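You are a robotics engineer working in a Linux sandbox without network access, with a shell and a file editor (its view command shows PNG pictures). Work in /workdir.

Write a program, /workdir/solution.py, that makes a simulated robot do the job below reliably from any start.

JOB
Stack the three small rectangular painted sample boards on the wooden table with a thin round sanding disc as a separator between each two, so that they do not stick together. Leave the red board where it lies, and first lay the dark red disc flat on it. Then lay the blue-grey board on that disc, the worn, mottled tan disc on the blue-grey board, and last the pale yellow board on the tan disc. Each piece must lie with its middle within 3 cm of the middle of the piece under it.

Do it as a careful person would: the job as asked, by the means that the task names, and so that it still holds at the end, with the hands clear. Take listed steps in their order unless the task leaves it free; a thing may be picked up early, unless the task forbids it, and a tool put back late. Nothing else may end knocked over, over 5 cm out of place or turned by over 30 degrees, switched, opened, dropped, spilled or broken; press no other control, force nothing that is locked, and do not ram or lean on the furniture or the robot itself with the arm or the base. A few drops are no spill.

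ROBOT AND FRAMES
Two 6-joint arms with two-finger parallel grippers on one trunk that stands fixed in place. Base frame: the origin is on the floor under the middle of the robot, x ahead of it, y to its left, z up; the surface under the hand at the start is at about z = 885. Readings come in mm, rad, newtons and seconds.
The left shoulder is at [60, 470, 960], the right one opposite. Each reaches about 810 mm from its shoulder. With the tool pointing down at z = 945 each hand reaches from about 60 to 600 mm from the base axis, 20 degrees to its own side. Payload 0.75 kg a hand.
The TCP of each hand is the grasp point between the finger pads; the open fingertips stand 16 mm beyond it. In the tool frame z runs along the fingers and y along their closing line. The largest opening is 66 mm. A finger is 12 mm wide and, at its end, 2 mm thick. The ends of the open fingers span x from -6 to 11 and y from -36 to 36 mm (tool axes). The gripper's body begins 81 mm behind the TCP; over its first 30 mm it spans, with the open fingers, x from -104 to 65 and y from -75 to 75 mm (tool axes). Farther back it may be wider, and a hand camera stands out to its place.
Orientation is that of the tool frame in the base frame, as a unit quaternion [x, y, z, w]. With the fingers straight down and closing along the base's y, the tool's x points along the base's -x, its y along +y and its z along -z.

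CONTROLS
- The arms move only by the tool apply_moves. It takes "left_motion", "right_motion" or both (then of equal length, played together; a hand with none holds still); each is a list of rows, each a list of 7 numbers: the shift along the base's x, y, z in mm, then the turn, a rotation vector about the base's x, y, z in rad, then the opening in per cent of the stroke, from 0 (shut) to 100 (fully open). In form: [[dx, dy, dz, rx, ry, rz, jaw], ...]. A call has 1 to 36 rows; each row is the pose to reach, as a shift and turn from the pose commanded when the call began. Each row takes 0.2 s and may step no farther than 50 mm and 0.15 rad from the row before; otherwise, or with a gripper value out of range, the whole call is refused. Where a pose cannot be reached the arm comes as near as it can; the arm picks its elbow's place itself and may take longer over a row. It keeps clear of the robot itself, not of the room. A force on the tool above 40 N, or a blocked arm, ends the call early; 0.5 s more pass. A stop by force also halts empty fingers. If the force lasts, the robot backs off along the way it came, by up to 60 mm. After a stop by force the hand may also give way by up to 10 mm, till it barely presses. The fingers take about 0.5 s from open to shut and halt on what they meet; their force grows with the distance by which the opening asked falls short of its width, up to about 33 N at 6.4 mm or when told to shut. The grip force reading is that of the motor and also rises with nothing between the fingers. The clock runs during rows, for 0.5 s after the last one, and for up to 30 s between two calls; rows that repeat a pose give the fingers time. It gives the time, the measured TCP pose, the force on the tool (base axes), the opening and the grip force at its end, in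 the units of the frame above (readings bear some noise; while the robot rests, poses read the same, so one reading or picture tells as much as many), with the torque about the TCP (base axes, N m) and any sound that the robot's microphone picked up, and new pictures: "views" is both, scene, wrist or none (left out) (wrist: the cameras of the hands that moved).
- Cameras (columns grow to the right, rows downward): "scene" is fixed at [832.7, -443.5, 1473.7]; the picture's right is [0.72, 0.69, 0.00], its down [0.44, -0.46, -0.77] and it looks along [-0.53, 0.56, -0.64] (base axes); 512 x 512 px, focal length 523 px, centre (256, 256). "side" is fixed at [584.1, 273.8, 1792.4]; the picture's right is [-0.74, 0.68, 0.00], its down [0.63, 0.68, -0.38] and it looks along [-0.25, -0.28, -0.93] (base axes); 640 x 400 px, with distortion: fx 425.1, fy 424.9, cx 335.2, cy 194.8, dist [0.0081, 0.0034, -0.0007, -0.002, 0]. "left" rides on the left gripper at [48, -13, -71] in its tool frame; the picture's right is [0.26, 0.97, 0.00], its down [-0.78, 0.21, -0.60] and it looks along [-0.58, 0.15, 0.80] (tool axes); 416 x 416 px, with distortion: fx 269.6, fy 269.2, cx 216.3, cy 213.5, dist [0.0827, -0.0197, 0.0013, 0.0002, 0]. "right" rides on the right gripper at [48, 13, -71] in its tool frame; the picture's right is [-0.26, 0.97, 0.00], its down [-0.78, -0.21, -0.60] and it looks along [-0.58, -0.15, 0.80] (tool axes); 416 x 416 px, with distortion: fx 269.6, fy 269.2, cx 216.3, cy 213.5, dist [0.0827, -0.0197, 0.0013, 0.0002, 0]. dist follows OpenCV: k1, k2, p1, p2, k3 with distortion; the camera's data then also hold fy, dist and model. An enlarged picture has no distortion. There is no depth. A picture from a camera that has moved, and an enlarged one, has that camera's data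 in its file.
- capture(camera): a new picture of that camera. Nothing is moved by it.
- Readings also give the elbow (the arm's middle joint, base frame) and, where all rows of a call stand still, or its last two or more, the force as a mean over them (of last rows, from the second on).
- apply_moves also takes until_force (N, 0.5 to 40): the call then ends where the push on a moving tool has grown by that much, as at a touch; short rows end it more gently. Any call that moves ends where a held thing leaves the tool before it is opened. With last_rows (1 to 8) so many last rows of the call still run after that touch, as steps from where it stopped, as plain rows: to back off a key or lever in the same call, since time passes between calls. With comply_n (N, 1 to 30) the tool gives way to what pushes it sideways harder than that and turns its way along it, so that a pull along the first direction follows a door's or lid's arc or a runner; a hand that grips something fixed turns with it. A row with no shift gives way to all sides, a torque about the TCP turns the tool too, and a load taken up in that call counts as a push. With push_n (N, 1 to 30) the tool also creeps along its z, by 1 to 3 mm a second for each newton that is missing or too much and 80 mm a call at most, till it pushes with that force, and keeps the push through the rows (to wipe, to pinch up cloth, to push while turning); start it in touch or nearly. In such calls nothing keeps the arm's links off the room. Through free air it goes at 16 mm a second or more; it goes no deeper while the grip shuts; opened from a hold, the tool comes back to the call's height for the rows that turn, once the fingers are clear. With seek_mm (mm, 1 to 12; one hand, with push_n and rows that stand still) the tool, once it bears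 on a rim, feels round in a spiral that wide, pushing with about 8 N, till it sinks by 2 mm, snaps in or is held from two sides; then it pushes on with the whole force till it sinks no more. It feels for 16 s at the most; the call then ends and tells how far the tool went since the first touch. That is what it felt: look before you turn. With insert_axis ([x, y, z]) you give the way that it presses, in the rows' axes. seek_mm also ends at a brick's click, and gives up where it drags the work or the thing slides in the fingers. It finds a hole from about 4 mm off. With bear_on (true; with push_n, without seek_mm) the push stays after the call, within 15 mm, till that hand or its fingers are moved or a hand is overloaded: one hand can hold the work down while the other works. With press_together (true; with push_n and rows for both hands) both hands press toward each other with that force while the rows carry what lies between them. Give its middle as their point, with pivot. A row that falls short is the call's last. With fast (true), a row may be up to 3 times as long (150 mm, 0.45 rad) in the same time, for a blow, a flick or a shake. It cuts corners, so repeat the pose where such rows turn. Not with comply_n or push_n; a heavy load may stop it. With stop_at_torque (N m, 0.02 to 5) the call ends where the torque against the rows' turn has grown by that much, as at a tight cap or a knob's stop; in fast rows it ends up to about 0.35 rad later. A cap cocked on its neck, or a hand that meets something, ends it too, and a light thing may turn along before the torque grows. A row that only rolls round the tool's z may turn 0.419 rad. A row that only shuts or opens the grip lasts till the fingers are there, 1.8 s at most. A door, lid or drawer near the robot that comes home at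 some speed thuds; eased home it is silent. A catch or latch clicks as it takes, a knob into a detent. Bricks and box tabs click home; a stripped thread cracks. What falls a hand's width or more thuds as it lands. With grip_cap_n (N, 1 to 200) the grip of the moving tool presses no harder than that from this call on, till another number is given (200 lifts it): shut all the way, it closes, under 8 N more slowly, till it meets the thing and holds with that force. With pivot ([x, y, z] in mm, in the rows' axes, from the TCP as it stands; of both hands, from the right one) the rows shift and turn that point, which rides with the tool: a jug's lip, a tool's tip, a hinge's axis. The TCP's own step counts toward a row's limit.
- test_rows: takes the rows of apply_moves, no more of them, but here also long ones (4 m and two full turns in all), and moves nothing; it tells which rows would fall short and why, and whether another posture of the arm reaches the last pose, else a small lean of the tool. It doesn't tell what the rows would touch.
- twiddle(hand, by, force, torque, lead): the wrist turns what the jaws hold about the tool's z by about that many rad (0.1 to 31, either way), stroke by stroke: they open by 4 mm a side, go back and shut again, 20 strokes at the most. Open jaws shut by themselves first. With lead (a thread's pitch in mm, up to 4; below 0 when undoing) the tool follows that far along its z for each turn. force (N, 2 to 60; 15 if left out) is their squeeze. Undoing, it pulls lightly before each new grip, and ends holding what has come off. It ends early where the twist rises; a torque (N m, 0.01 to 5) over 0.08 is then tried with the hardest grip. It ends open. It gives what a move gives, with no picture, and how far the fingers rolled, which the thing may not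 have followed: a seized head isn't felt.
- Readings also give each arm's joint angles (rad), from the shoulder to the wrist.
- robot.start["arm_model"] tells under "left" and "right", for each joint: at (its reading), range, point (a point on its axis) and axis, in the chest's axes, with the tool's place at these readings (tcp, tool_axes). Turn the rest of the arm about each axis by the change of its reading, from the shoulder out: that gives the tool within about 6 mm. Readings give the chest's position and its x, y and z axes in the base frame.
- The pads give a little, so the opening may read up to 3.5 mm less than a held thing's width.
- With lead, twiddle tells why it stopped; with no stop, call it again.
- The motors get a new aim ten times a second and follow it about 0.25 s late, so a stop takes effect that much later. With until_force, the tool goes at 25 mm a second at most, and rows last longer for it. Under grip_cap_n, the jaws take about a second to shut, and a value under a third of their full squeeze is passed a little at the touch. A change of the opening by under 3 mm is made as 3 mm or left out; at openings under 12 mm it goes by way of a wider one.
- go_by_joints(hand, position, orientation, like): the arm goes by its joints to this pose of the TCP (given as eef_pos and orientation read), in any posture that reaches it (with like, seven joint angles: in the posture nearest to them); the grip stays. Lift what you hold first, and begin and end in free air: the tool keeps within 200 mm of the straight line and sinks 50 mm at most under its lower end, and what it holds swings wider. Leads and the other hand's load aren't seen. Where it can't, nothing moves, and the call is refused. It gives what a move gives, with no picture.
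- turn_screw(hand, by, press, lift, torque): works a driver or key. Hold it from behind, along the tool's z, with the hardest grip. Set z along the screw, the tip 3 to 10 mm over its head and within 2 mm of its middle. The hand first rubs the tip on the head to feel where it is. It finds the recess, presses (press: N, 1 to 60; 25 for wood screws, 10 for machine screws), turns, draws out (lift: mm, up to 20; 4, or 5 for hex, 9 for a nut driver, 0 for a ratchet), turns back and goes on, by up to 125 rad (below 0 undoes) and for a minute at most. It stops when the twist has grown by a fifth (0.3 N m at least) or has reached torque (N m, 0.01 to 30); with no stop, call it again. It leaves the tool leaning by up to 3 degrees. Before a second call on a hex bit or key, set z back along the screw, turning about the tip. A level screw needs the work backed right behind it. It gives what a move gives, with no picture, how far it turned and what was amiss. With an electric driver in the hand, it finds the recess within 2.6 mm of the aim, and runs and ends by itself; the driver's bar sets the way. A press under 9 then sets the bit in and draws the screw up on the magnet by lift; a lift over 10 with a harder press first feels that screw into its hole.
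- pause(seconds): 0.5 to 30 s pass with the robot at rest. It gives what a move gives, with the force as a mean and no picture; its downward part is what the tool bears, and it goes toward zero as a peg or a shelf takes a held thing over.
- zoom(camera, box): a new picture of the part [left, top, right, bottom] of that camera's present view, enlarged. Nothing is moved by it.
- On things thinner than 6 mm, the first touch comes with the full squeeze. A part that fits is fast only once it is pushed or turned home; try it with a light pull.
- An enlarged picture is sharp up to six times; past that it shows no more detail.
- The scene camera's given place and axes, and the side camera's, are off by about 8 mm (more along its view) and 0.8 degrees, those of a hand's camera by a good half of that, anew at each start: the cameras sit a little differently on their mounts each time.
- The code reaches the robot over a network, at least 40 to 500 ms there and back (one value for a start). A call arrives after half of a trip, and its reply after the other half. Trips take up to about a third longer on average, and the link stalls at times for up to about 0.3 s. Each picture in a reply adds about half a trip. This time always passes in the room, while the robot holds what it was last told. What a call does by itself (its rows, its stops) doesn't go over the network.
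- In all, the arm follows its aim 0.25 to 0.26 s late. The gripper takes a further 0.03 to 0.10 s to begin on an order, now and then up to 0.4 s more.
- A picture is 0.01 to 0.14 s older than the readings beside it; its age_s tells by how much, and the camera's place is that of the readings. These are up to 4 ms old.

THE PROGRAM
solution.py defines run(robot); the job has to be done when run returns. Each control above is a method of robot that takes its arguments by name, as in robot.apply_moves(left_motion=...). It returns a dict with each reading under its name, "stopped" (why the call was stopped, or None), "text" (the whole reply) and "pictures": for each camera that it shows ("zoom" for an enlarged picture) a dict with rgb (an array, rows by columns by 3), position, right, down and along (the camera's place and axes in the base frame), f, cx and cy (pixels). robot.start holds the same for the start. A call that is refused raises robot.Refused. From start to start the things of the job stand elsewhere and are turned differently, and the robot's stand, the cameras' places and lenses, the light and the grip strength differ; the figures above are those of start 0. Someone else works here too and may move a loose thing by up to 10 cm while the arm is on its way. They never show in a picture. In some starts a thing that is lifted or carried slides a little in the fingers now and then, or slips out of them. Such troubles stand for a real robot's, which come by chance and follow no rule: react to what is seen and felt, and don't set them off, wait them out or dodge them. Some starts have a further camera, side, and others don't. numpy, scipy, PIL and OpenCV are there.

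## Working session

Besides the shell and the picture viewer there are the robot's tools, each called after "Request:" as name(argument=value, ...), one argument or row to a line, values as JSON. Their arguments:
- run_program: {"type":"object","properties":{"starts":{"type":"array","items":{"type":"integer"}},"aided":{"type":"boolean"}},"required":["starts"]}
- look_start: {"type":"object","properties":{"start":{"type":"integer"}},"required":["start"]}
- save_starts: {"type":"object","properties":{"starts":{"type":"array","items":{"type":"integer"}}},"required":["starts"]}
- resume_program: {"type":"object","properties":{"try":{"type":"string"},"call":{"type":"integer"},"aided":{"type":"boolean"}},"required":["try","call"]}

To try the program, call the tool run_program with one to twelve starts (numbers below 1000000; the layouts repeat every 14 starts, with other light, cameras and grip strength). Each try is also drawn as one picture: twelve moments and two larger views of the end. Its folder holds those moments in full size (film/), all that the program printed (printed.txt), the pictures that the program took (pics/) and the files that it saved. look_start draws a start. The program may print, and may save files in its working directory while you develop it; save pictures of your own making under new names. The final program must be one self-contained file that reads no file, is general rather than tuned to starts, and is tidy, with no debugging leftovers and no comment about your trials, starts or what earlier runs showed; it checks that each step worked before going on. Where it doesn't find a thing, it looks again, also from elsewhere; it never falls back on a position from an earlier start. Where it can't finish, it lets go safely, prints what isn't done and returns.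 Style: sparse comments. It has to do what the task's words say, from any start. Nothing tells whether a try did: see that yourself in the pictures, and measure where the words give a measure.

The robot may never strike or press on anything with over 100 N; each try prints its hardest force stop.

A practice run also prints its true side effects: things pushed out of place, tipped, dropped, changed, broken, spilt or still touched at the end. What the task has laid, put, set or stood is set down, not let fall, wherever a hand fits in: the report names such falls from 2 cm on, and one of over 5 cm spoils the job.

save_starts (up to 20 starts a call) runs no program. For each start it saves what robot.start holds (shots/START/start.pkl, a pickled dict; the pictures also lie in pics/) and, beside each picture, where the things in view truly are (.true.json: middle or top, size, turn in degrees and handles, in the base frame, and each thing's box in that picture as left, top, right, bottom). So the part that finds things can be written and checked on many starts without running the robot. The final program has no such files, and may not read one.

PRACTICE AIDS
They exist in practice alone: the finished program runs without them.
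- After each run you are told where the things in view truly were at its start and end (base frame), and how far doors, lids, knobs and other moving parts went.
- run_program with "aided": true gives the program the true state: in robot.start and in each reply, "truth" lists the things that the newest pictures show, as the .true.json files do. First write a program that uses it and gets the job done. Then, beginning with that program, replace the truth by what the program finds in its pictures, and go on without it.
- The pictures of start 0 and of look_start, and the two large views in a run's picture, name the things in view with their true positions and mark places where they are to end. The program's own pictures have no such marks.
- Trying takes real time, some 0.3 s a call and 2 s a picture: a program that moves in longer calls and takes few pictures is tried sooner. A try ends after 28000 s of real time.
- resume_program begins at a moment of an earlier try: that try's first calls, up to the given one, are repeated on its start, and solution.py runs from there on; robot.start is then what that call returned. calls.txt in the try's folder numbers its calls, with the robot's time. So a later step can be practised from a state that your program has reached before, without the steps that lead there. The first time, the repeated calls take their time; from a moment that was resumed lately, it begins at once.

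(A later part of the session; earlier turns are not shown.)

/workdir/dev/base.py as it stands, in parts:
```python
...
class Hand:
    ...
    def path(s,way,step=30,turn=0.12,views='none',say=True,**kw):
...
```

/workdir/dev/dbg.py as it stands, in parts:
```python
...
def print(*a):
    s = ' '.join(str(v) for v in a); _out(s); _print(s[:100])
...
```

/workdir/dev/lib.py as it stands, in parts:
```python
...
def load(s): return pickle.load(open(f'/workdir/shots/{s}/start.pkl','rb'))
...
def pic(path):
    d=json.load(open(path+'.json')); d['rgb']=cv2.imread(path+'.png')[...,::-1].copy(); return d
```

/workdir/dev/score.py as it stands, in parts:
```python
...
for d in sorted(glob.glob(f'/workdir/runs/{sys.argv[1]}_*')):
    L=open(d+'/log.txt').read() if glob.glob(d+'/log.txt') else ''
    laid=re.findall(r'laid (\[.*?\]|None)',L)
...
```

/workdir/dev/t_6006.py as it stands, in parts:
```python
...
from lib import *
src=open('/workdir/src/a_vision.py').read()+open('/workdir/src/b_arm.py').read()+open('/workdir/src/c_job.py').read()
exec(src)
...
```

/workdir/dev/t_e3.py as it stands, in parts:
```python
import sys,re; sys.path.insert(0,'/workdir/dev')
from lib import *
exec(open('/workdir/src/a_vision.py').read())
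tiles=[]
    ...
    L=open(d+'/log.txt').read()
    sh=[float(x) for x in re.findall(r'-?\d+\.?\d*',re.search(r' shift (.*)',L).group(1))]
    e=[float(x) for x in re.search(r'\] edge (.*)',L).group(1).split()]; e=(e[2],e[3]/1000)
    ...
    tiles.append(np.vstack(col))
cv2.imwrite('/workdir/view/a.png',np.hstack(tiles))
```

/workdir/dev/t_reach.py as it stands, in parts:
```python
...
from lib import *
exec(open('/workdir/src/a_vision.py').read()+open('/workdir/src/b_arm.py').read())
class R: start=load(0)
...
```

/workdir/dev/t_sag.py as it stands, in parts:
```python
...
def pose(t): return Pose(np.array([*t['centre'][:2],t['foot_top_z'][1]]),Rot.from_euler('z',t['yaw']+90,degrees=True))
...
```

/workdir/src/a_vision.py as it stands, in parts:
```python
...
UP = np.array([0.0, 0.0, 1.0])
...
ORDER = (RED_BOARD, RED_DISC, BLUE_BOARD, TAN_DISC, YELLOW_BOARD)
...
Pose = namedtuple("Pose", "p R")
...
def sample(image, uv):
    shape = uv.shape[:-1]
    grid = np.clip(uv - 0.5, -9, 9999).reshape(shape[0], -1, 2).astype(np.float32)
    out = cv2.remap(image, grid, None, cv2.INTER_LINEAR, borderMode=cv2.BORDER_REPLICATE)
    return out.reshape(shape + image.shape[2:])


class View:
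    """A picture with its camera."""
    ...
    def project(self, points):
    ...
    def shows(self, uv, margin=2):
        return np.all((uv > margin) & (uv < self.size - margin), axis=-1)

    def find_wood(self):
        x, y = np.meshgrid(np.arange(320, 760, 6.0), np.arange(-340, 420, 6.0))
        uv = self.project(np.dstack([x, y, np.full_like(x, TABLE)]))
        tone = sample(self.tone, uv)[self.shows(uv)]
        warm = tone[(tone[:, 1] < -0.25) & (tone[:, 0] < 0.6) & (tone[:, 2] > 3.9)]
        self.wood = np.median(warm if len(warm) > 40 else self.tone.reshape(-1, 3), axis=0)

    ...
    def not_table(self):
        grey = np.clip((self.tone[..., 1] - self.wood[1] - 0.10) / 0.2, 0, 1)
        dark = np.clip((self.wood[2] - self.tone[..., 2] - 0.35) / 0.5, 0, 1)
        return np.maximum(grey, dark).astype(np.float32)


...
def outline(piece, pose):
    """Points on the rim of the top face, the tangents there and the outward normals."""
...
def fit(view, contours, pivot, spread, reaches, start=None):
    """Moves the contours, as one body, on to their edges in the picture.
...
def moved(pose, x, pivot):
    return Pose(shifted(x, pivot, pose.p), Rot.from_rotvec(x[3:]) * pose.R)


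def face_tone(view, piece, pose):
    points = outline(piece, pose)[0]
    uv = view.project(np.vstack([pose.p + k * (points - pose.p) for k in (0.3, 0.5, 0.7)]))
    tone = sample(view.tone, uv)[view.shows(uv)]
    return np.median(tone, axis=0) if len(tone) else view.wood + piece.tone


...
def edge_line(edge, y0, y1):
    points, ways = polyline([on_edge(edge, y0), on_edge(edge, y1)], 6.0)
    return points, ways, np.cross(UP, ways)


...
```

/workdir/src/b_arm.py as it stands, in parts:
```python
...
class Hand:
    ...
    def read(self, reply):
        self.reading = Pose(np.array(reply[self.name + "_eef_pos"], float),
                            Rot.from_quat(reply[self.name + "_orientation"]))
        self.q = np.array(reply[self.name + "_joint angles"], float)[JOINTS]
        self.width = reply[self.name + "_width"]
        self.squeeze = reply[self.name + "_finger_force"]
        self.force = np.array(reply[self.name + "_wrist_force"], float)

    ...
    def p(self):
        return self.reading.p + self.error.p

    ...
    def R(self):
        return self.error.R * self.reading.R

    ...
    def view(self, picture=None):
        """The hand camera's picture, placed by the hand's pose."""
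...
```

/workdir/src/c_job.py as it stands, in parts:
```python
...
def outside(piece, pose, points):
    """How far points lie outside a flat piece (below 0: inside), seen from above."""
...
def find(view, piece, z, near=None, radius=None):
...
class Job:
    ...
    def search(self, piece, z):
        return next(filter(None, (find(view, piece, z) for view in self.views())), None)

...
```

```bash
cd /workdir; cat > dev/mk_bench.py <<'EOF'
import sys,re,os; sys.path.insert(0,'/workdir/dev')
from lib import *
exec(open('/workdir/src/a_vision.py').read()+open('/workdir/src/b_arm.py').read()+open('/workdir/src/c_job.py').read())
def log(*a,**k): pass
N=dict(zip(['brick','new','slate','used','straw'],ORDER)); num=lambda s:[float(x) for x in re.findall(r'-?\d+\.?\d*',s)]
cases=[]
for d in sorted(sum((glob.glob(f'/workdir/runs/{k}_*') for k in sys.argv[1:]),[])):
    L=open(d+'/log.txt').read().split('\n'); calls=[l.split() for l in open(d+'/calls.txt')]
    sh=num([l for l in L if ' shift ' in l][0].split('shift')[1])[:3]
    e=num([l for l in L if '] edge ' in l][0].split('edge')[1]); edge=(e[2],e[3]/1000)
    pics=sorted(glob.glob(d+'/pics/*.png')); pics=[p[:-4] for p in pics if not os.path.basename(p).startswith('000')]
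    shots=[int(c[0]) for c in calls if c[3] in ('capture','zoom')]
    if len(pics)!=len(shots): print('skip',d,len(pics),len(shots)); continue
    P=dict(zip(shots,pics))
    full=View(pic([p for p in pics if 'scene' in p][0])); full.find_wood()
    for i,l in enumerate(L):
        m=re.match(r'\[(\d+) .*at edge [\d.]+ (\w+)=\[(.*?)\]',l)
        if not m or int(m[1])+1 not in P or not re.search('left|right',P[int(m[1])+1]): continue
        n,piece=int(m[1]),N[m[2]]; c=np.array(num(m[3]))+UP*piece.thick/2
        z=View(pic(P[n])); z.wood=full.wood; z.pos+=sh; pose=find(z,piece,c[2],c,20)
        side=P[n+1].split('_')[-1]; w0=View(pic(d+'/pics/000_'+side)); w0.find_wood()
        got=num(L[i+1].split('wrist')[1]) if ' wrist ' in L[i+1] else None
        cases.append(dict(pic=P[n+1],wood=w0.wood,piece=ORDER.index(piece),p=pose.p,q=pose.R.as_quat(),edge=edge,side=side,got=got))
pickle.dump(cases,open('/workdir/dev/bench.pkl','wb')); print(len(cases))
for side in ('left','right'):
    G=np.array([c['got'][:7] for c in cases if c['got'] and c['side']==side]); print(side,G.mean(0).round(1),G.std(0).round(1),G.min(0),G.max(0))
EOF
python3 dev/mk_bench.py 021 026
```

```text
73
left [-3.4 -0.8  0.4  0.2  0.4 -0.2  0.9] [6.2 9.  5.1 1.8 2.2 2.6 0.1] [-22.6  -16.5  -10.6   -5.4   -4.    -6.9    0.74] [ 7.2  24.2  10.3   3.2   7.    4.2   0.98]
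right [-0.2 -1.7  0.1 -0.3  0.2  0.1  0.9] [6.3 9.2 4.5 1.6 1.5 3.6 0.1] [-13.   -18.4   -7.1   -2.9   -3.3   -6.2    0.63] [ 7.8  15.4  11.4   2.6   2.6   6.7   0.98]
```

```bash
cd /workdir; cat > dev/t_bench.py <<'EOF'
import sys,re,os,time; sys.path.insert(0,'/workdir/dev')
from lib import *
from multiprocessing import Pool
cv2.setNumThreads(1)
exec(open('/workdir/src/a_vision.py').read()+open('/workdir/src/b_arm.py').read()+open('/workdir/src/c_job.py').read())
old=fit_widely
exec(open('/workdir/dev/new_fit.py').read())
cases=pickle.load(open('/workdir/dev/bench.pkl','rb'))
def align(view,tcp,piece,pose,edge,f):
    line=edge_line(edge,pose.p[1]-220,pose.p[1]+220)
    clear=(outside(piece,pose,line[0])>6)&view.shows(view.project(line[0]),-40)
    e=[tuple(v[clear] for v in line)+(view.not_table(),)] if clear.sum()>5 else []
    return f(view,[(piece,pose)],e,tcp,(10,10,10,.05,.05,.05))
def one(k):
    c=cases[k]; piece=ORDER[c['piece']]; pose=Pose(c['p'],Rot.from_quat(c['q']))
    if not c['got']: return None
    v=View(pic(c['pic'])); v.wood=c['wood']; s=1 if c['side']=='left' else -1
    ax=Rot.from_matrix([[.26*s,.97,0],[-.78,.21*s,-.6],[-.58,.15*s,.8]]).as_matrix(); R=v.axes.T@ax
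    mount=np.array([48,-13*s,-71.]); tcp=v.pos-R@mount
    def place(tcp,R): v.pos=tcp+R@mount; v.axes=ax@R.T
    def apply(tcp,R,x): b=Rot.from_rotvec(x[3:]).inv(); return tcp-b.apply(x[:3]),b.as_matrix()@R
    tcp=tcp+c['got'][:3]; R=Rot.from_rotvec(np.radians(c['got'][3:6])).as_matrix()@R
    place(tcp,R); x,sup=align(v,tcp,piece,pose,c['edge'],old); tcp,R=apply(tcp,R,x)
    rng=np.random.default_rng(k); out=[]
    for _ in range(6):
        d=rng.normal(size=6)*[9,12,7,.04,.045,.06]*SCALE
        t1,R1=tcp+d[:3],Rot.from_rotvec(d[3:]).as_matrix()@R; place(t1,R1); row=[]
        for f in (old,fit_widely):
            t=time.process_time(); x,sup=align(v,t1,piece,pose,c['edge'],f); t2,R2=apply(t1,R1,x)
            row+=[np.linalg.norm(t2-tcp),sup[0],time.process_time()-t]
        out.append(row+[c['piece'],k])
    return out
SCALE=float(sys.argv[1])
with Pool(os.cpu_count()) as p: A=np.array(sum(filter(None,p.map(one,range(len(cases)))),[]))
for name,j in (('old',0),('new',3)):
    ok=A[:,j+1]>=.45; print(name,len(A),'good',np.sum(ok&(A[:,j]<5)),'5-9',np.sum(ok&(A[:,j]>=5)&(A[:,j]<9)),'wrong',np.sum(ok&(A[:,j]>=9)),'refused',np.sum(~ok),'t',A[:,j+2].mean().round(2))
print(A[(A[:,3]>=7)][:,3:].round(2))
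EOF
cat > dev/new_fit.py <<'EOF'
def fit_widely(view, things, others, pivot, spread):
    """Fits pieces and other contours, as one body, from the first guesses that match their colours best."""
    contours = [outline(piece, pose) + (view.unlike(piece),) for piece, pose in things] + others
    shares = np.array([1.0] * len(things) + [0.5] * len(others))
    draws = np.random.default_rng(0).normal(size=(3000, 6))
    guesses = 1.3 * draws * spread
    turns = Rot.from_rotvec(guesses[:, 3:]).as_matrix()
    match = -0.01 * np.sum(draws ** 2, axis=1)
    for share, (points, _, outs, unlike) in zip(shares, contours):
        inner, outer = (view.project(pivot + guesses[:, None, :3] + (points + k * outs - pivot)[::3] @ turns.swapaxes(1, 2))
                        for k in (-7, 7))
        match += share * np.mean((sample(unlike, outer) - sample(unlike, inner)) * view.shows(outer), axis=1)
    tries = []
    for start in [np.zeros(6), *guesses[np.argsort(-match)[:5]]]:
        x, _ = fit(view, contours, pivot, spread, (28, 16, 8), start)
        tuned = [outline(piece, pose) + (view.unlike(piece, face_tone(view, piece, moved(pose, x, pivot))),)
                 for piece, pose in things]
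        x, support = fit(view, tuned + others, pivot, spread, (12, 7, 4, 2.5, 2), x)
        tries.append((shares @ support - 0.005 * np.sum((x / spread) ** 2), x, support))
    return max(tries, key=lambda t: t[0])[1:]
EOF
nproc; export OMP_NUM_THREADS=1 OPENBLAS_NUM_THREADS=1; time python3 dev/t_bench.py 1.2
```

```text
2
old 432 good 404 5-9 14 wrong 11 refused 3 t 0.1
new 432 good 405 5-9 13 wrong 13 refused 1 t 0.13
[[29.13  0.6   0.15  1.    1.  ]
 [17.44  0.71  0.15  1.    2.  ]
 [37.02  0.58  0.15  1.    3.  ]
 [20.2   0.58  0.13  1.    4.  ]
 [ 9.    0.84  0.13  2.    7.  ]
 [11.31  0.88  0.13  2.    7.  ]
 [13.68  0.88  0.13  2.    7.  ]
 [11.36  0.88  0.13  2.    7.  ]
 [30.27  0.33  0.14  4.    9.  ]
 [21.82  0.64  0.13  2.   20.  ]
 [20.7   0.62  0.15  4.   39.  ]
 [30.87  0.46  0.15  4.   39.  ]
 [ 7.28  0.58  0.14  4.   39.  ]
 [ 8.32  0.63  0.14  4.   39.  ]
 [ 8.43  0.61  0.1   2.   61.  ]
 [13.    0.68  0.1   2.   61.  ]
 [15.28  0.71  0.1   2.   61.  ]]
real	0m57.759s
user	1m32.468s
sys	0m14.430s
```

```bash
cd /workdir; cat > dev/t_b2.py <<'EOF'
import sys; sys.argv=[0,'1.2']+sys.argv[1:]
src=open('/workdir/dev/t_bench.py').read().split("SCALE=float")[0]
src=src.replace("    rng=np.random","    ref=(tcp,R,sup)\n    rng=np.random").replace("        out.append(row","""        if row[3]>9 and k not in SH:
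            im=cv2.resize(v.rgb,None,fx=1.2,fy=1.2).clip(0,255).astype(np.uint8)[...,::-1].copy()
            for (t_,R_),col in (((tcp,R),(0,255,0)),((t2,R2),(0,0,255))):
                place(t_,R_)
                for u,w in v.project(np.vstack([outline(piece,pose)[0],edge_line(c['edge'],pose.p[1]-220,pose.p[1]+220)[0]])): cv2.circle(im,(int(u*1.2),int(w*1.2)),1,col,-1)
            cv2.putText(im,f'{k} {row[3]:.0f} ref{np.round(ref[2],2)} got{np.round(sup,2)}',(4,16),0,.5,(255,255,255),1); SH[k]=im; print(k,d.round(2),(t2-tcp).round(1))
        out.append(row""")
SH={}; SCALE=1.2; exec(src)
for k in map(int,sys.argv[2:]): one(k)
ims=list(SH.values())
while len(ims)%3: ims.append(ims[0]*0)
cv2.imwrite('/workdir/view/a.png',np.vstack([np.hstack(ims[i:i+3]) for i in range(0,len(ims),3)]))
EOF
python3 dev/t_b2.py 1 3 7 20 39 61
```

```text
1 [ 22.87 -16.01  -3.17   0.1    0.03   0.05] [ 20.8 -19.7  -5. ]
3 [ 2.204e+01 -3.680e+01  3.510e+00 -3.000e-02 -2.000e-02 -2.000e-02] [ 30.3 -20.   -7.1]
7 [ 0.65 19.3  -4.13 -0.03  0.03  0.03] [-3.2  6.7  5.1]
20 [ 2.308e+01 -3.674e+01 -1.182e+01 -3.000e-02  1.000e-02 -1.200e-01] [  9.  -15.3 -12.7]
39 [ 4.650e+00  2.742e+01 -5.130e+00  2.000e-02  1.000e-02 -2.000e-02] [ 11.4  13.1 -11.3]
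61 [  9.09 -13.67  -4.75   0.13  -0.05  -0.04] [ -1.9 -12.2  -3.9]
```

View /workdir/view/a.png

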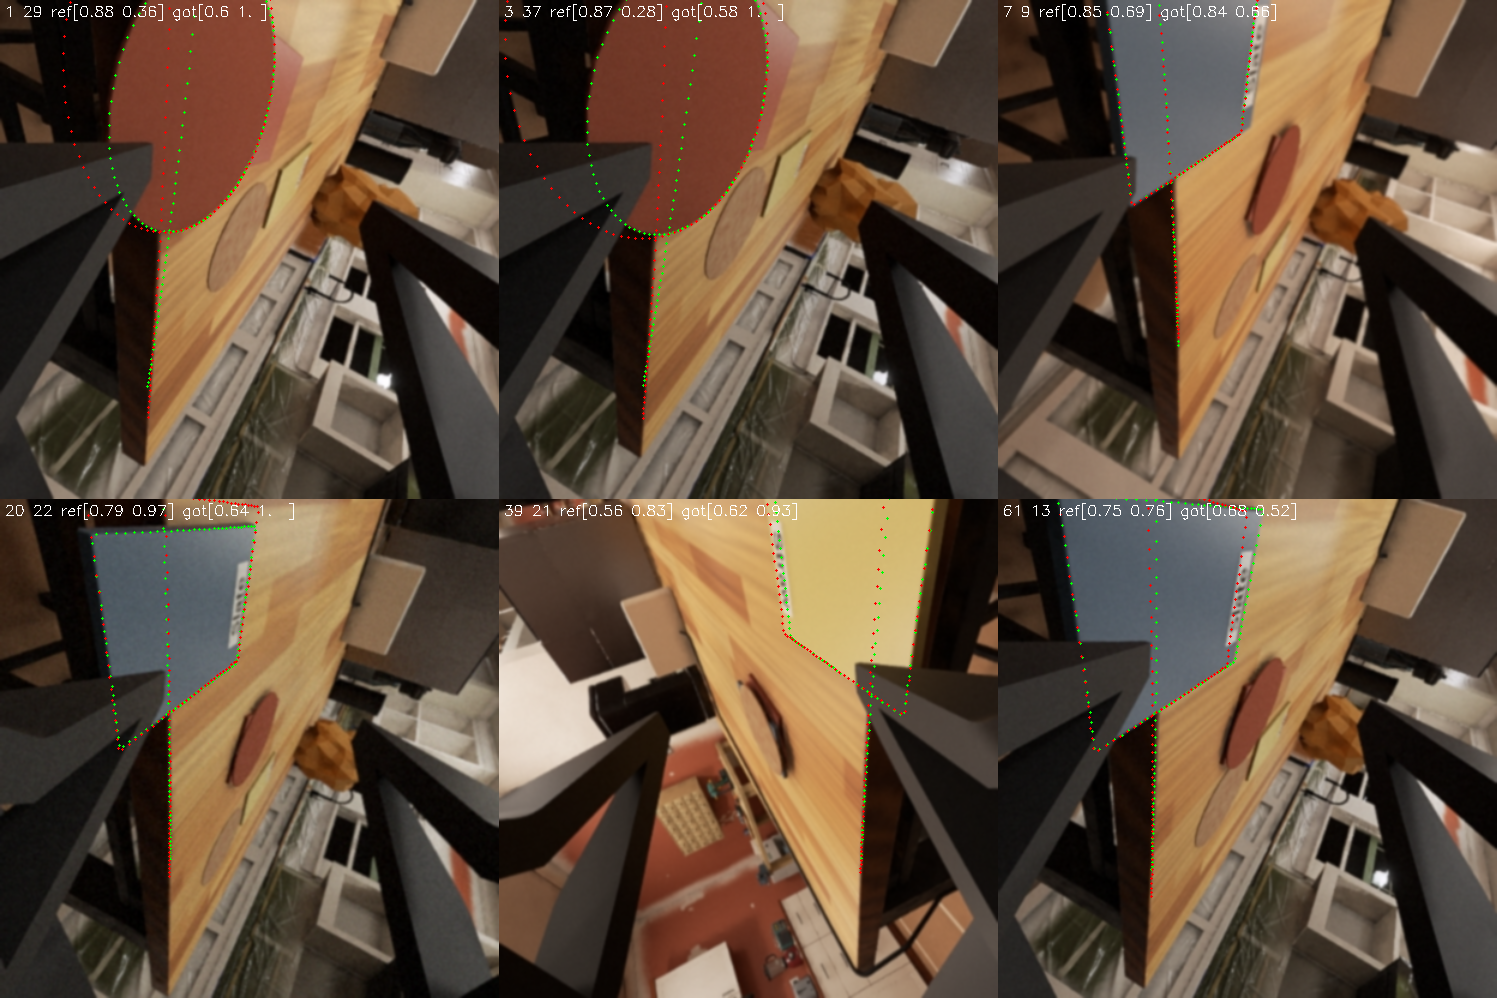

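```bash
cd /workdir && wc -l src/*.py dev/*.py dev/*.sh
```

```text
  279 src/a_vision.py
  287 src/b_arm.py
  597 src/c_job.py
   55 dev/base.py
   23 dev/col.py
   58 dev/dbg.py
   20 dev/hook_mislay.py
   23 dev/kin.py
   20 dev/lib.py
   26 dev/mk_bench.py
   20 dev/new_fit.py
   36 dev/probe_drag.py
   39 dev/probe_kp.py
    5 dev/score.py
   13 dev/sheet.py
   27 dev/t_6006.py
   14 dev/t_b2.py
   37 dev/t_bench.py
   38 dev/t_depth.py
   14 dev/t_e2.py
   17 dev/t_e3.py
   14 dev/t_edge.py
    8 dev/t_edge_view.py
   17 dev/t_find.py
   41 dev/t_fing.py
   13 dev/t_kp.py
   15 dev/t_lag.py
   16 dev/t_reach.py
   41 dev/t_sag.py
   32 dev/tips.py
    4 dev/build.sh
    3 dev/show.sh
 1852 total
```

```bash
cd /workdir && cat src/a_vision.py
```

```text
"""Stacks three sample boards with a sanding disc between each two.

Every piece is wider than the jaws. It is slid part way over the table's front
edge, taken by its faces, carried low and lowered on to the stack on one finger.
"""
from collections import namedtuple

import cv2
import numpy as np
from scipy.spatial.transform import Rotation as Rot

TABLE = 885.0
UP = np.array([0.0, 0.0, 1.0])

# tone: log(R/G), log(B/G) and log brightness, less those of the wood
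Piece = namedtuple("Piece", "name round length width thick tone weight")
RED_BOARD = Piece("red board", False, 125, 85, 6, (0.39, 0.21, -0.30), (1.0, 0.6, 0.3))
RED_DISC = Piece("dark red disc", True, 128, 128, 2, (0.35, 0.24, -0.38), (1.0, 0.6, 0.3))
BLUE_BOARD = Piece("blue-grey board", False, 125, 85, 6, (-0.39, 0.64, -0.25), (0.7, 0.6, 0.35))
TAN_DISC = Piece("tan disc", True, 128, 128, 2, (-0.02, 0.24, 0.0), (0.8, 1.3, 0.5))
YELLOW_BOARD = Piece("pale yellow board", False, 125, 85, 6, (-0.17, 0.05, 0.17), (1.8, 0.5, 0.5))
ORDER = (RED_BOARD, RED_DISC, BLUE_BOARD, TAN_DISC, YELLOW_BOARD)

# p: middle of the top face; R: x along the length, z out of the face
Pose = namedtuple("Pose", "p R")


def unit(v):
    v = np.asarray(v, float)
    return v / np.maximum(np.linalg.norm(v, axis=-1, keepdims=True), 1e-9)


def flat(angle):
    return np.array([np.cos(angle), np.sin(angle), 0.0])


def gap(a, b):
    return float(np.hypot(a[0] - b[0], a[1] - b[1]))


def sample(image, uv):
    shape = uv.shape[:-1]
    grid = np.clip(uv - 0.5, -9, 9999).reshape(shape[0], -1, 2).astype(np.float32)
    out = cv2.remap(image, grid, None, cv2.INTER_LINEAR, borderMode=cv2.BORDER_REPLICATE)
    return out.reshape(shape + image.shape[2:])


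class View:
    """A picture with its camera."""

    def __init__(self, picture):
        self.pos = np.array(picture["position"], float)
        self.axes = Rot.from_matrix([picture[k] for k in ("right", "down", "along")]).as_matrix()
        self.focal = np.array([picture["f"], picture.get("fy") or picture["f"]], float)
        self.centre = np.array([picture["cx"], picture["cy"]], float)
        self.dist = picture.get("dist")
        self.rgb = cv2.GaussianBlur(np.asarray(picture["rgb"], np.float32), (0, 0), 0.8)
        self.size = np.array(self.rgb.shape[1::-1])
        log = np.log(cv2.GaussianBlur(self.rgb, (0, 0), 0.7) + 6)
        self.tone = np.dstack([log[..., 0] - log[..., 1], log[..., 2] - log[..., 1], log.mean(-1)])
        self.wood = None

    def project(self, points):
        local = (np.asarray(points, float) - self.pos) @ self.axes.T
        xy = local[..., :2] / np.maximum(local[..., 2:], 1.0)
        if self.dist is not None:
            k1, k2, p1, p2, k3 = self.dist
            x, y = xy[..., 0], xy[..., 1]
            r = np.minimum(x * x + y * y, 2.0)
            gain = 1 + r * (k1 + r * (k2 + r * k3))
            xy = np.stack([x * gain + 2 * p1 * x * y + p2 * (r + 2 * x * x),
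                           y * gain + p1 * (r + 2 * y * y) + 2 * p2 * x * y], -1)
        return self.centre + self.focal * xy

    def shows(self, uv, margin=2):
        return np.all((uv > margin) & (uv < self.size - margin), axis=-1)

    def find_wood(self):
        x, y = np.meshgrid(np.arange(320, 760, 6.0), np.arange(-340, 420, 6.0))
        uv = self.project(np.dstack([x, y, np.full_like(x, TABLE)]))
        tone = sample(self.tone, uv)[self.shows(uv)]
        warm = tone[(tone[:, 1] < -0.25) & (tone[:, 0] < 0.6) & (tone[:, 2] > 3.9)]
        self.wood = np.median(warm if len(warm) > 40 else self.tone.reshape(-1, 3), axis=0)

    def unlike(self, piece, tone=None):
        """Per pixel, 0 for the piece's colour up to 1 for any other."""
        tone = self.wood + piece.tone if tone is None else tone
        far = np.linalg.norm((self.tone - tone) * piece.weight, axis=-1)
        return (far ** 2 / (far ** 2 + 0.17 ** 2)).astype(np.float32)

    def not_table(self):
        grey = np.clip((self.tone[..., 1] - self.wood[1] - 0.10) / 0.2, 0, 1)
        dark = np.clip((self.wood[2] - self.tone[..., 2] - 0.35) / 0.5, 0, 1)
        return np.maximum(grey, dark).astype(np.float32)


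def polyline(corners, step):
    """Points along the corners, and the way that the line runs at each."""
    points, ways = [], []
    for a, b in zip(corners[:-1], corners[1:]):
        n = max(2, int(np.linalg.norm(b - a) / step))
        points.append(a + np.outer((np.arange(n) + 0.5) / n, b - a))
        ways.append(np.tile(unit(b - a), (n, 1)))
    return np.vstack(points), np.vstack(ways)


def outline(piece, pose):
    """Points on the rim of the top face, the tangents there and the outward normals."""
    if piece.round:
        a = np.linspace(0, 2 * np.pi, 96, endpoint=False)
        points = np.column_stack([np.cos(a), np.sin(a), 0 * a]) * piece.length / 2
        ways = np.cross(UP, unit(points))
    else:
        signs = np.array([[1, 1, 0], [-1, 1, 0], [-1, -1, 0], [1, -1, 0], [1, 1, 0]])
        points, ways = polyline(signs * [piece.length / 2, piece.width / 2, 0], 4.3)
    return pose.p + pose.R.apply(points), pose.R.apply(ways), pose.R.apply(np.cross(ways, UP))


def shifted(x, pivot, points):
    return pivot + x[:3] + Rot.from_rotvec(x[3:]).apply(points - pivot)


def find_edges(view, uv, normal, unlike, reach):
    """Offsets along the normals to the nearest strong edge, and their strengths."""
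    t = np.arange(-reach - 2, reach + 2.01, 0.5)
    line = uv[:, None] + t[None, :, None] * normal[:, None]
    if reach > 3:
        profile = sample(unlike, line)
        slope = profile[:, 8:] - profile[:, :-8]
    else:
        profile = sample(view.rgb, line)
        slope = np.linalg.norm(profile[:, 6:-2] - profile[:, 2:-6], axis=-1) / 40
    t = t[4:-4]
    best = np.argmax(slope * np.exp(-0.5 * (t / reach) ** 2), axis=1)
    rows = np.arange(len(uv))
    k = np.clip(best, 1, len(t) - 2)
    a, b, c = slope[rows, k - 1], slope[rows, k], slope[rows, k + 1]
    offset = t[k] + 0.25 * np.clip((c - a) / np.maximum(2 * b - a - c, 1e-6), -2, 2)
    seen = view.shows(uv + offset[:, None] * normal) & view.shows(uv)
    return offset, np.clip(b / 0.3, 0, 1) * seen


def fit(view, contours, pivot, spread, reaches, start=None):
    """Moves the contours, as one body, on to their edges in the picture.

    A contour is (points, tangents, normals, unlike). spread is the expected size of the
    shift (mm) and the turn about pivot (rad). Gives that move and each contour's support.
    """
    spread = np.maximum(np.asarray(spread, float), 1e-6)
    x = np.zeros(6) if start is None else np.array(start, float)
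    points, ways, outs = (np.vstack([c[i] for c in contours]) for i in range(3))
    ends = np.cumsum([0] + [len(c[0]) for c in contours])
    parts = [slice(a, b) for a, b in zip(ends[:-1], ends[1:])]

    def place(x):
        uv, ahead, beside = (view.project(shifted(x, pivot, points + d)) for d in (0, ways, outs))
        normal = unit((ahead - uv)[:, ::-1] * [1, -1])
        return uv, normal * np.sign(np.sum(normal * (beside - uv), axis=1))[:, None]

    for reach in reaches:
        uv, normal = place(x)
        found = [find_edges(view, uv[s], normal[s], c[3], reach) for s, c in zip(parts, contours)]
        offset, strength = (np.concatenate(v) for v in zip(*found))
        steps = np.diag([0.1] * 3 + [0.001] * 3)
        slope = np.column_stack([np.sum((view.project(shifted(x + d, pivot, points)) - uv) * normal, axis=1)
                                 / d.sum() for d in steps]) * spread
        noise, change = 0.8 + 0.3 * reach, np.zeros(6)
        for tolerance in (1.0, 0.6, 0.35, 0.25, 0.25):
            w = strength / (1 + ((offset - slope @ change) / (tolerance * reach)) ** 2) ** 2 / noise ** 2
            change = np.linalg.solve(slope.T @ (slope * w[:, None]) + np.eye(6),
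                                     slope.T @ (w * offset) - x / spread)
        x = x + change * spread

    uv, normal = place(x)
    support = []
    for s, c in zip(parts, contours):
        offset, strength = find_edges(view, uv[s], normal[s], c[3], 3)
        rise = sample(c[3], uv[s] + 3 * normal[s]) - sample(c[3], uv[s] - 3 * normal[s])
        found = np.sum((np.abs(offset) < 1.5) & (strength > 0.4) & (rise > 0.06))
        support.append(float(found / max(view.shows(uv[s]).sum(), 0.6 * len(offset), 1)))
    return x, support


def moved(pose, x, pivot):
    return Pose(shifted(x, pivot, pose.p), Rot.from_rotvec(x[3:]) * pose.R)


def face_tone(view, piece, pose):
    points = outline(piece, pose)[0]
    uv = view.project(np.vstack([pose.p + k * (points - pose.p) for k in (0.3, 0.5, 0.7)]))
    tone = sample(view.tone, uv)[view.shows(uv)]
    return np.median(tone, axis=0) if len(tone) else view.wood + piece.tone


def settle(view, piece, pose, spread, reach):
    """Refines a piece's pose; gives it with the share of its rim that was seen."""
    contour = outline(piece, pose) + (view.unlike(piece),)
    x, _ = fit(view, [contour], pose.p, spread, (reach, reach, max(4, reach / 2)))
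    contour = contour[:3] + (view.unlike(piece, face_tone(view, piece, moved(pose, x, pose.p))),)
    x, support = fit(view, [contour], pose.p, spread, (max(4, reach / 3), 4, 2.5, 2), x)
    return moved(pose, x, pose.p), support[0]


def candidates(view, piece, z, near=None, radius=None):
    """The likeliest places of a piece that lies flat with its top at z."""
    cell = 2.5
    low, high = np.array([150.0, -540.0]), np.array([880.0, 640.0])
    if near is not None:
        low, high = near[:2] - radius - 85, near[:2] + radius + 85
    x, y = np.meshgrid(*(np.arange(a, b, cell) for a, b in zip(low, high)), indexing="ij")
    uv = view.project(np.dstack([x, y, np.full_like(x, z)]))
    seen = view.shows(uv).astype(np.float32)
    unlike = cv2.GaussianBlur(sample(view.unlike(piece), uv), (0, 0), 1.0)
    grad = np.stack(np.gradient(unlike)) * seen
    grad = (grad / np.sqrt((grad ** 2).sum(0) + 0.04 ** 2)).astype(np.float32)
    # Near a known place, what the dark hand hides counts neither for nor against the piece.
    lit = seen * (sample(view.tone, uv)[..., 2] > view.wood[2] - (9 if near is None else 0.95))
    best, yaws = np.full(x.shape, -9.0), np.zeros(x.shape)
    for yaw in [0.0] if piece.round else np.radians(np.arange(0, 180, 6)):
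        points, _, outs = outline(piece, Pose(np.zeros(3), Rot.from_rotvec(yaw * UP)))
        kernels = np.zeros((4, 65, 65), np.float32)
        for scale, k, value in ((1, 0, outs[:, 0]), (1, 1, outs[:, 1]), (0.8, 2, 0.5), (0.4, 2, 0.5), (0.9, 3, 1)):
            i, j = np.round(points[:, :2].T * scale / cell).astype(int) + 32
            np.add.at(kernels[k], (i, j), value / len(points))
        rim_x, rim_y, face, shown = (cv2.filter2D(image, -1, kernel, borderType=cv2.BORDER_REPLICATE)
                                     for image, kernel in zip((*grad, unlike * lit, lit), kernels))
        score = (rim_x + rim_y - 0.5 * face) / np.maximum(0.15 + 0.85 * shown, 0.5)
        yaws[score > best] = yaw
        best = np.maximum(best, score)
    if near is not None:
        best[np.hypot(x - near[0], y - near[1]) > radius] = -9
    for _ in range(3):
        k = np.unravel_index(np.argmax(best), best.shape)
        if best[k] < 0.05:
            return
        yield Pose(np.array([x[k], y[k], z]), Rot.from_rotvec(yaws[k] * UP)), best[k]
        best[np.hypot(x - x[k], y - y[k]) < 30] = -9


def find_table_edge(view, middle, across, along, cell):
    """The front edge as x = a + b * y, or None: the innermost line that runs right across a patch."""
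    x, y = np.meshgrid(np.arange(-across, across, cell), np.linspace(-along, along, 110))
    uv = view.project(middle + np.dstack([x, y, 0 * x]))
    rgb, seen = sample(view.rgb, uv), view.shows(uv)
    step = np.linalg.norm(rgb[:, 8:] - rgb[:, :-8], axis=-1) / np.exp(view.wood[2])
    step[~(seen[:, 8:] & seen[:, :-8])] = np.nan
    at, y = x[0, 4:-4], y[:, 0]

    def strength(b):
        rows = np.sort([np.interp(at + b * v, at, row) for v, row in zip(y, step)], axis=0)
        count = np.isfinite(rows).sum(axis=0)
        return np.where(count > 30, rows[(0.25 * count).astype(int), np.arange(len(at))], 0)

    b = max(np.arange(-0.1, 0.101, 0.004), key=lambda b: np.sum(strength(b) ** 3))
    s = strength(b)
    peaks = [k for k in range(5, len(at) - 5) if s[k] > 0.05 and s[k] == s[k - 5:k + 6].max()]
    return (middle[0] + at[peaks[-1]] - b * middle[1], b) if peaks else None


def on_edge(edge, y):
    return np.array([edge[0] + edge[1] * y, y, TABLE])


def edge_line(edge, y0, y1):
    points, ways = polyline([on_edge(edge, y0), on_edge(edge, y1)], 6.0)
    return points, ways, np.cross(UP, ways)


def finger_outline(opening):
    """The outline of both fingertips as a hand's camera sees them, in tool axes."""
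    parts = []
    for side in (-1, 1):
        y = opening / 2
        for ends, out in (([[14.3, y + 9.6, -8], [8.5, y + 2, 16]], (1, 0, 0)),
                          ([[8.5, y, 16], [-1.3, y, 16]], (0, -side, 0)),
                          ([[-1.3, y, 16], [-7.8, y + 1.2, -8]], (0, -side, 0))):
            points, ways = polyline(np.array(ends) * [1, side, 1], 1.2)
            parts.append((points, ways, np.tile(out, (len(points), 1))))
    return tuple(np.vstack(v) for v in zip(*parts))
```

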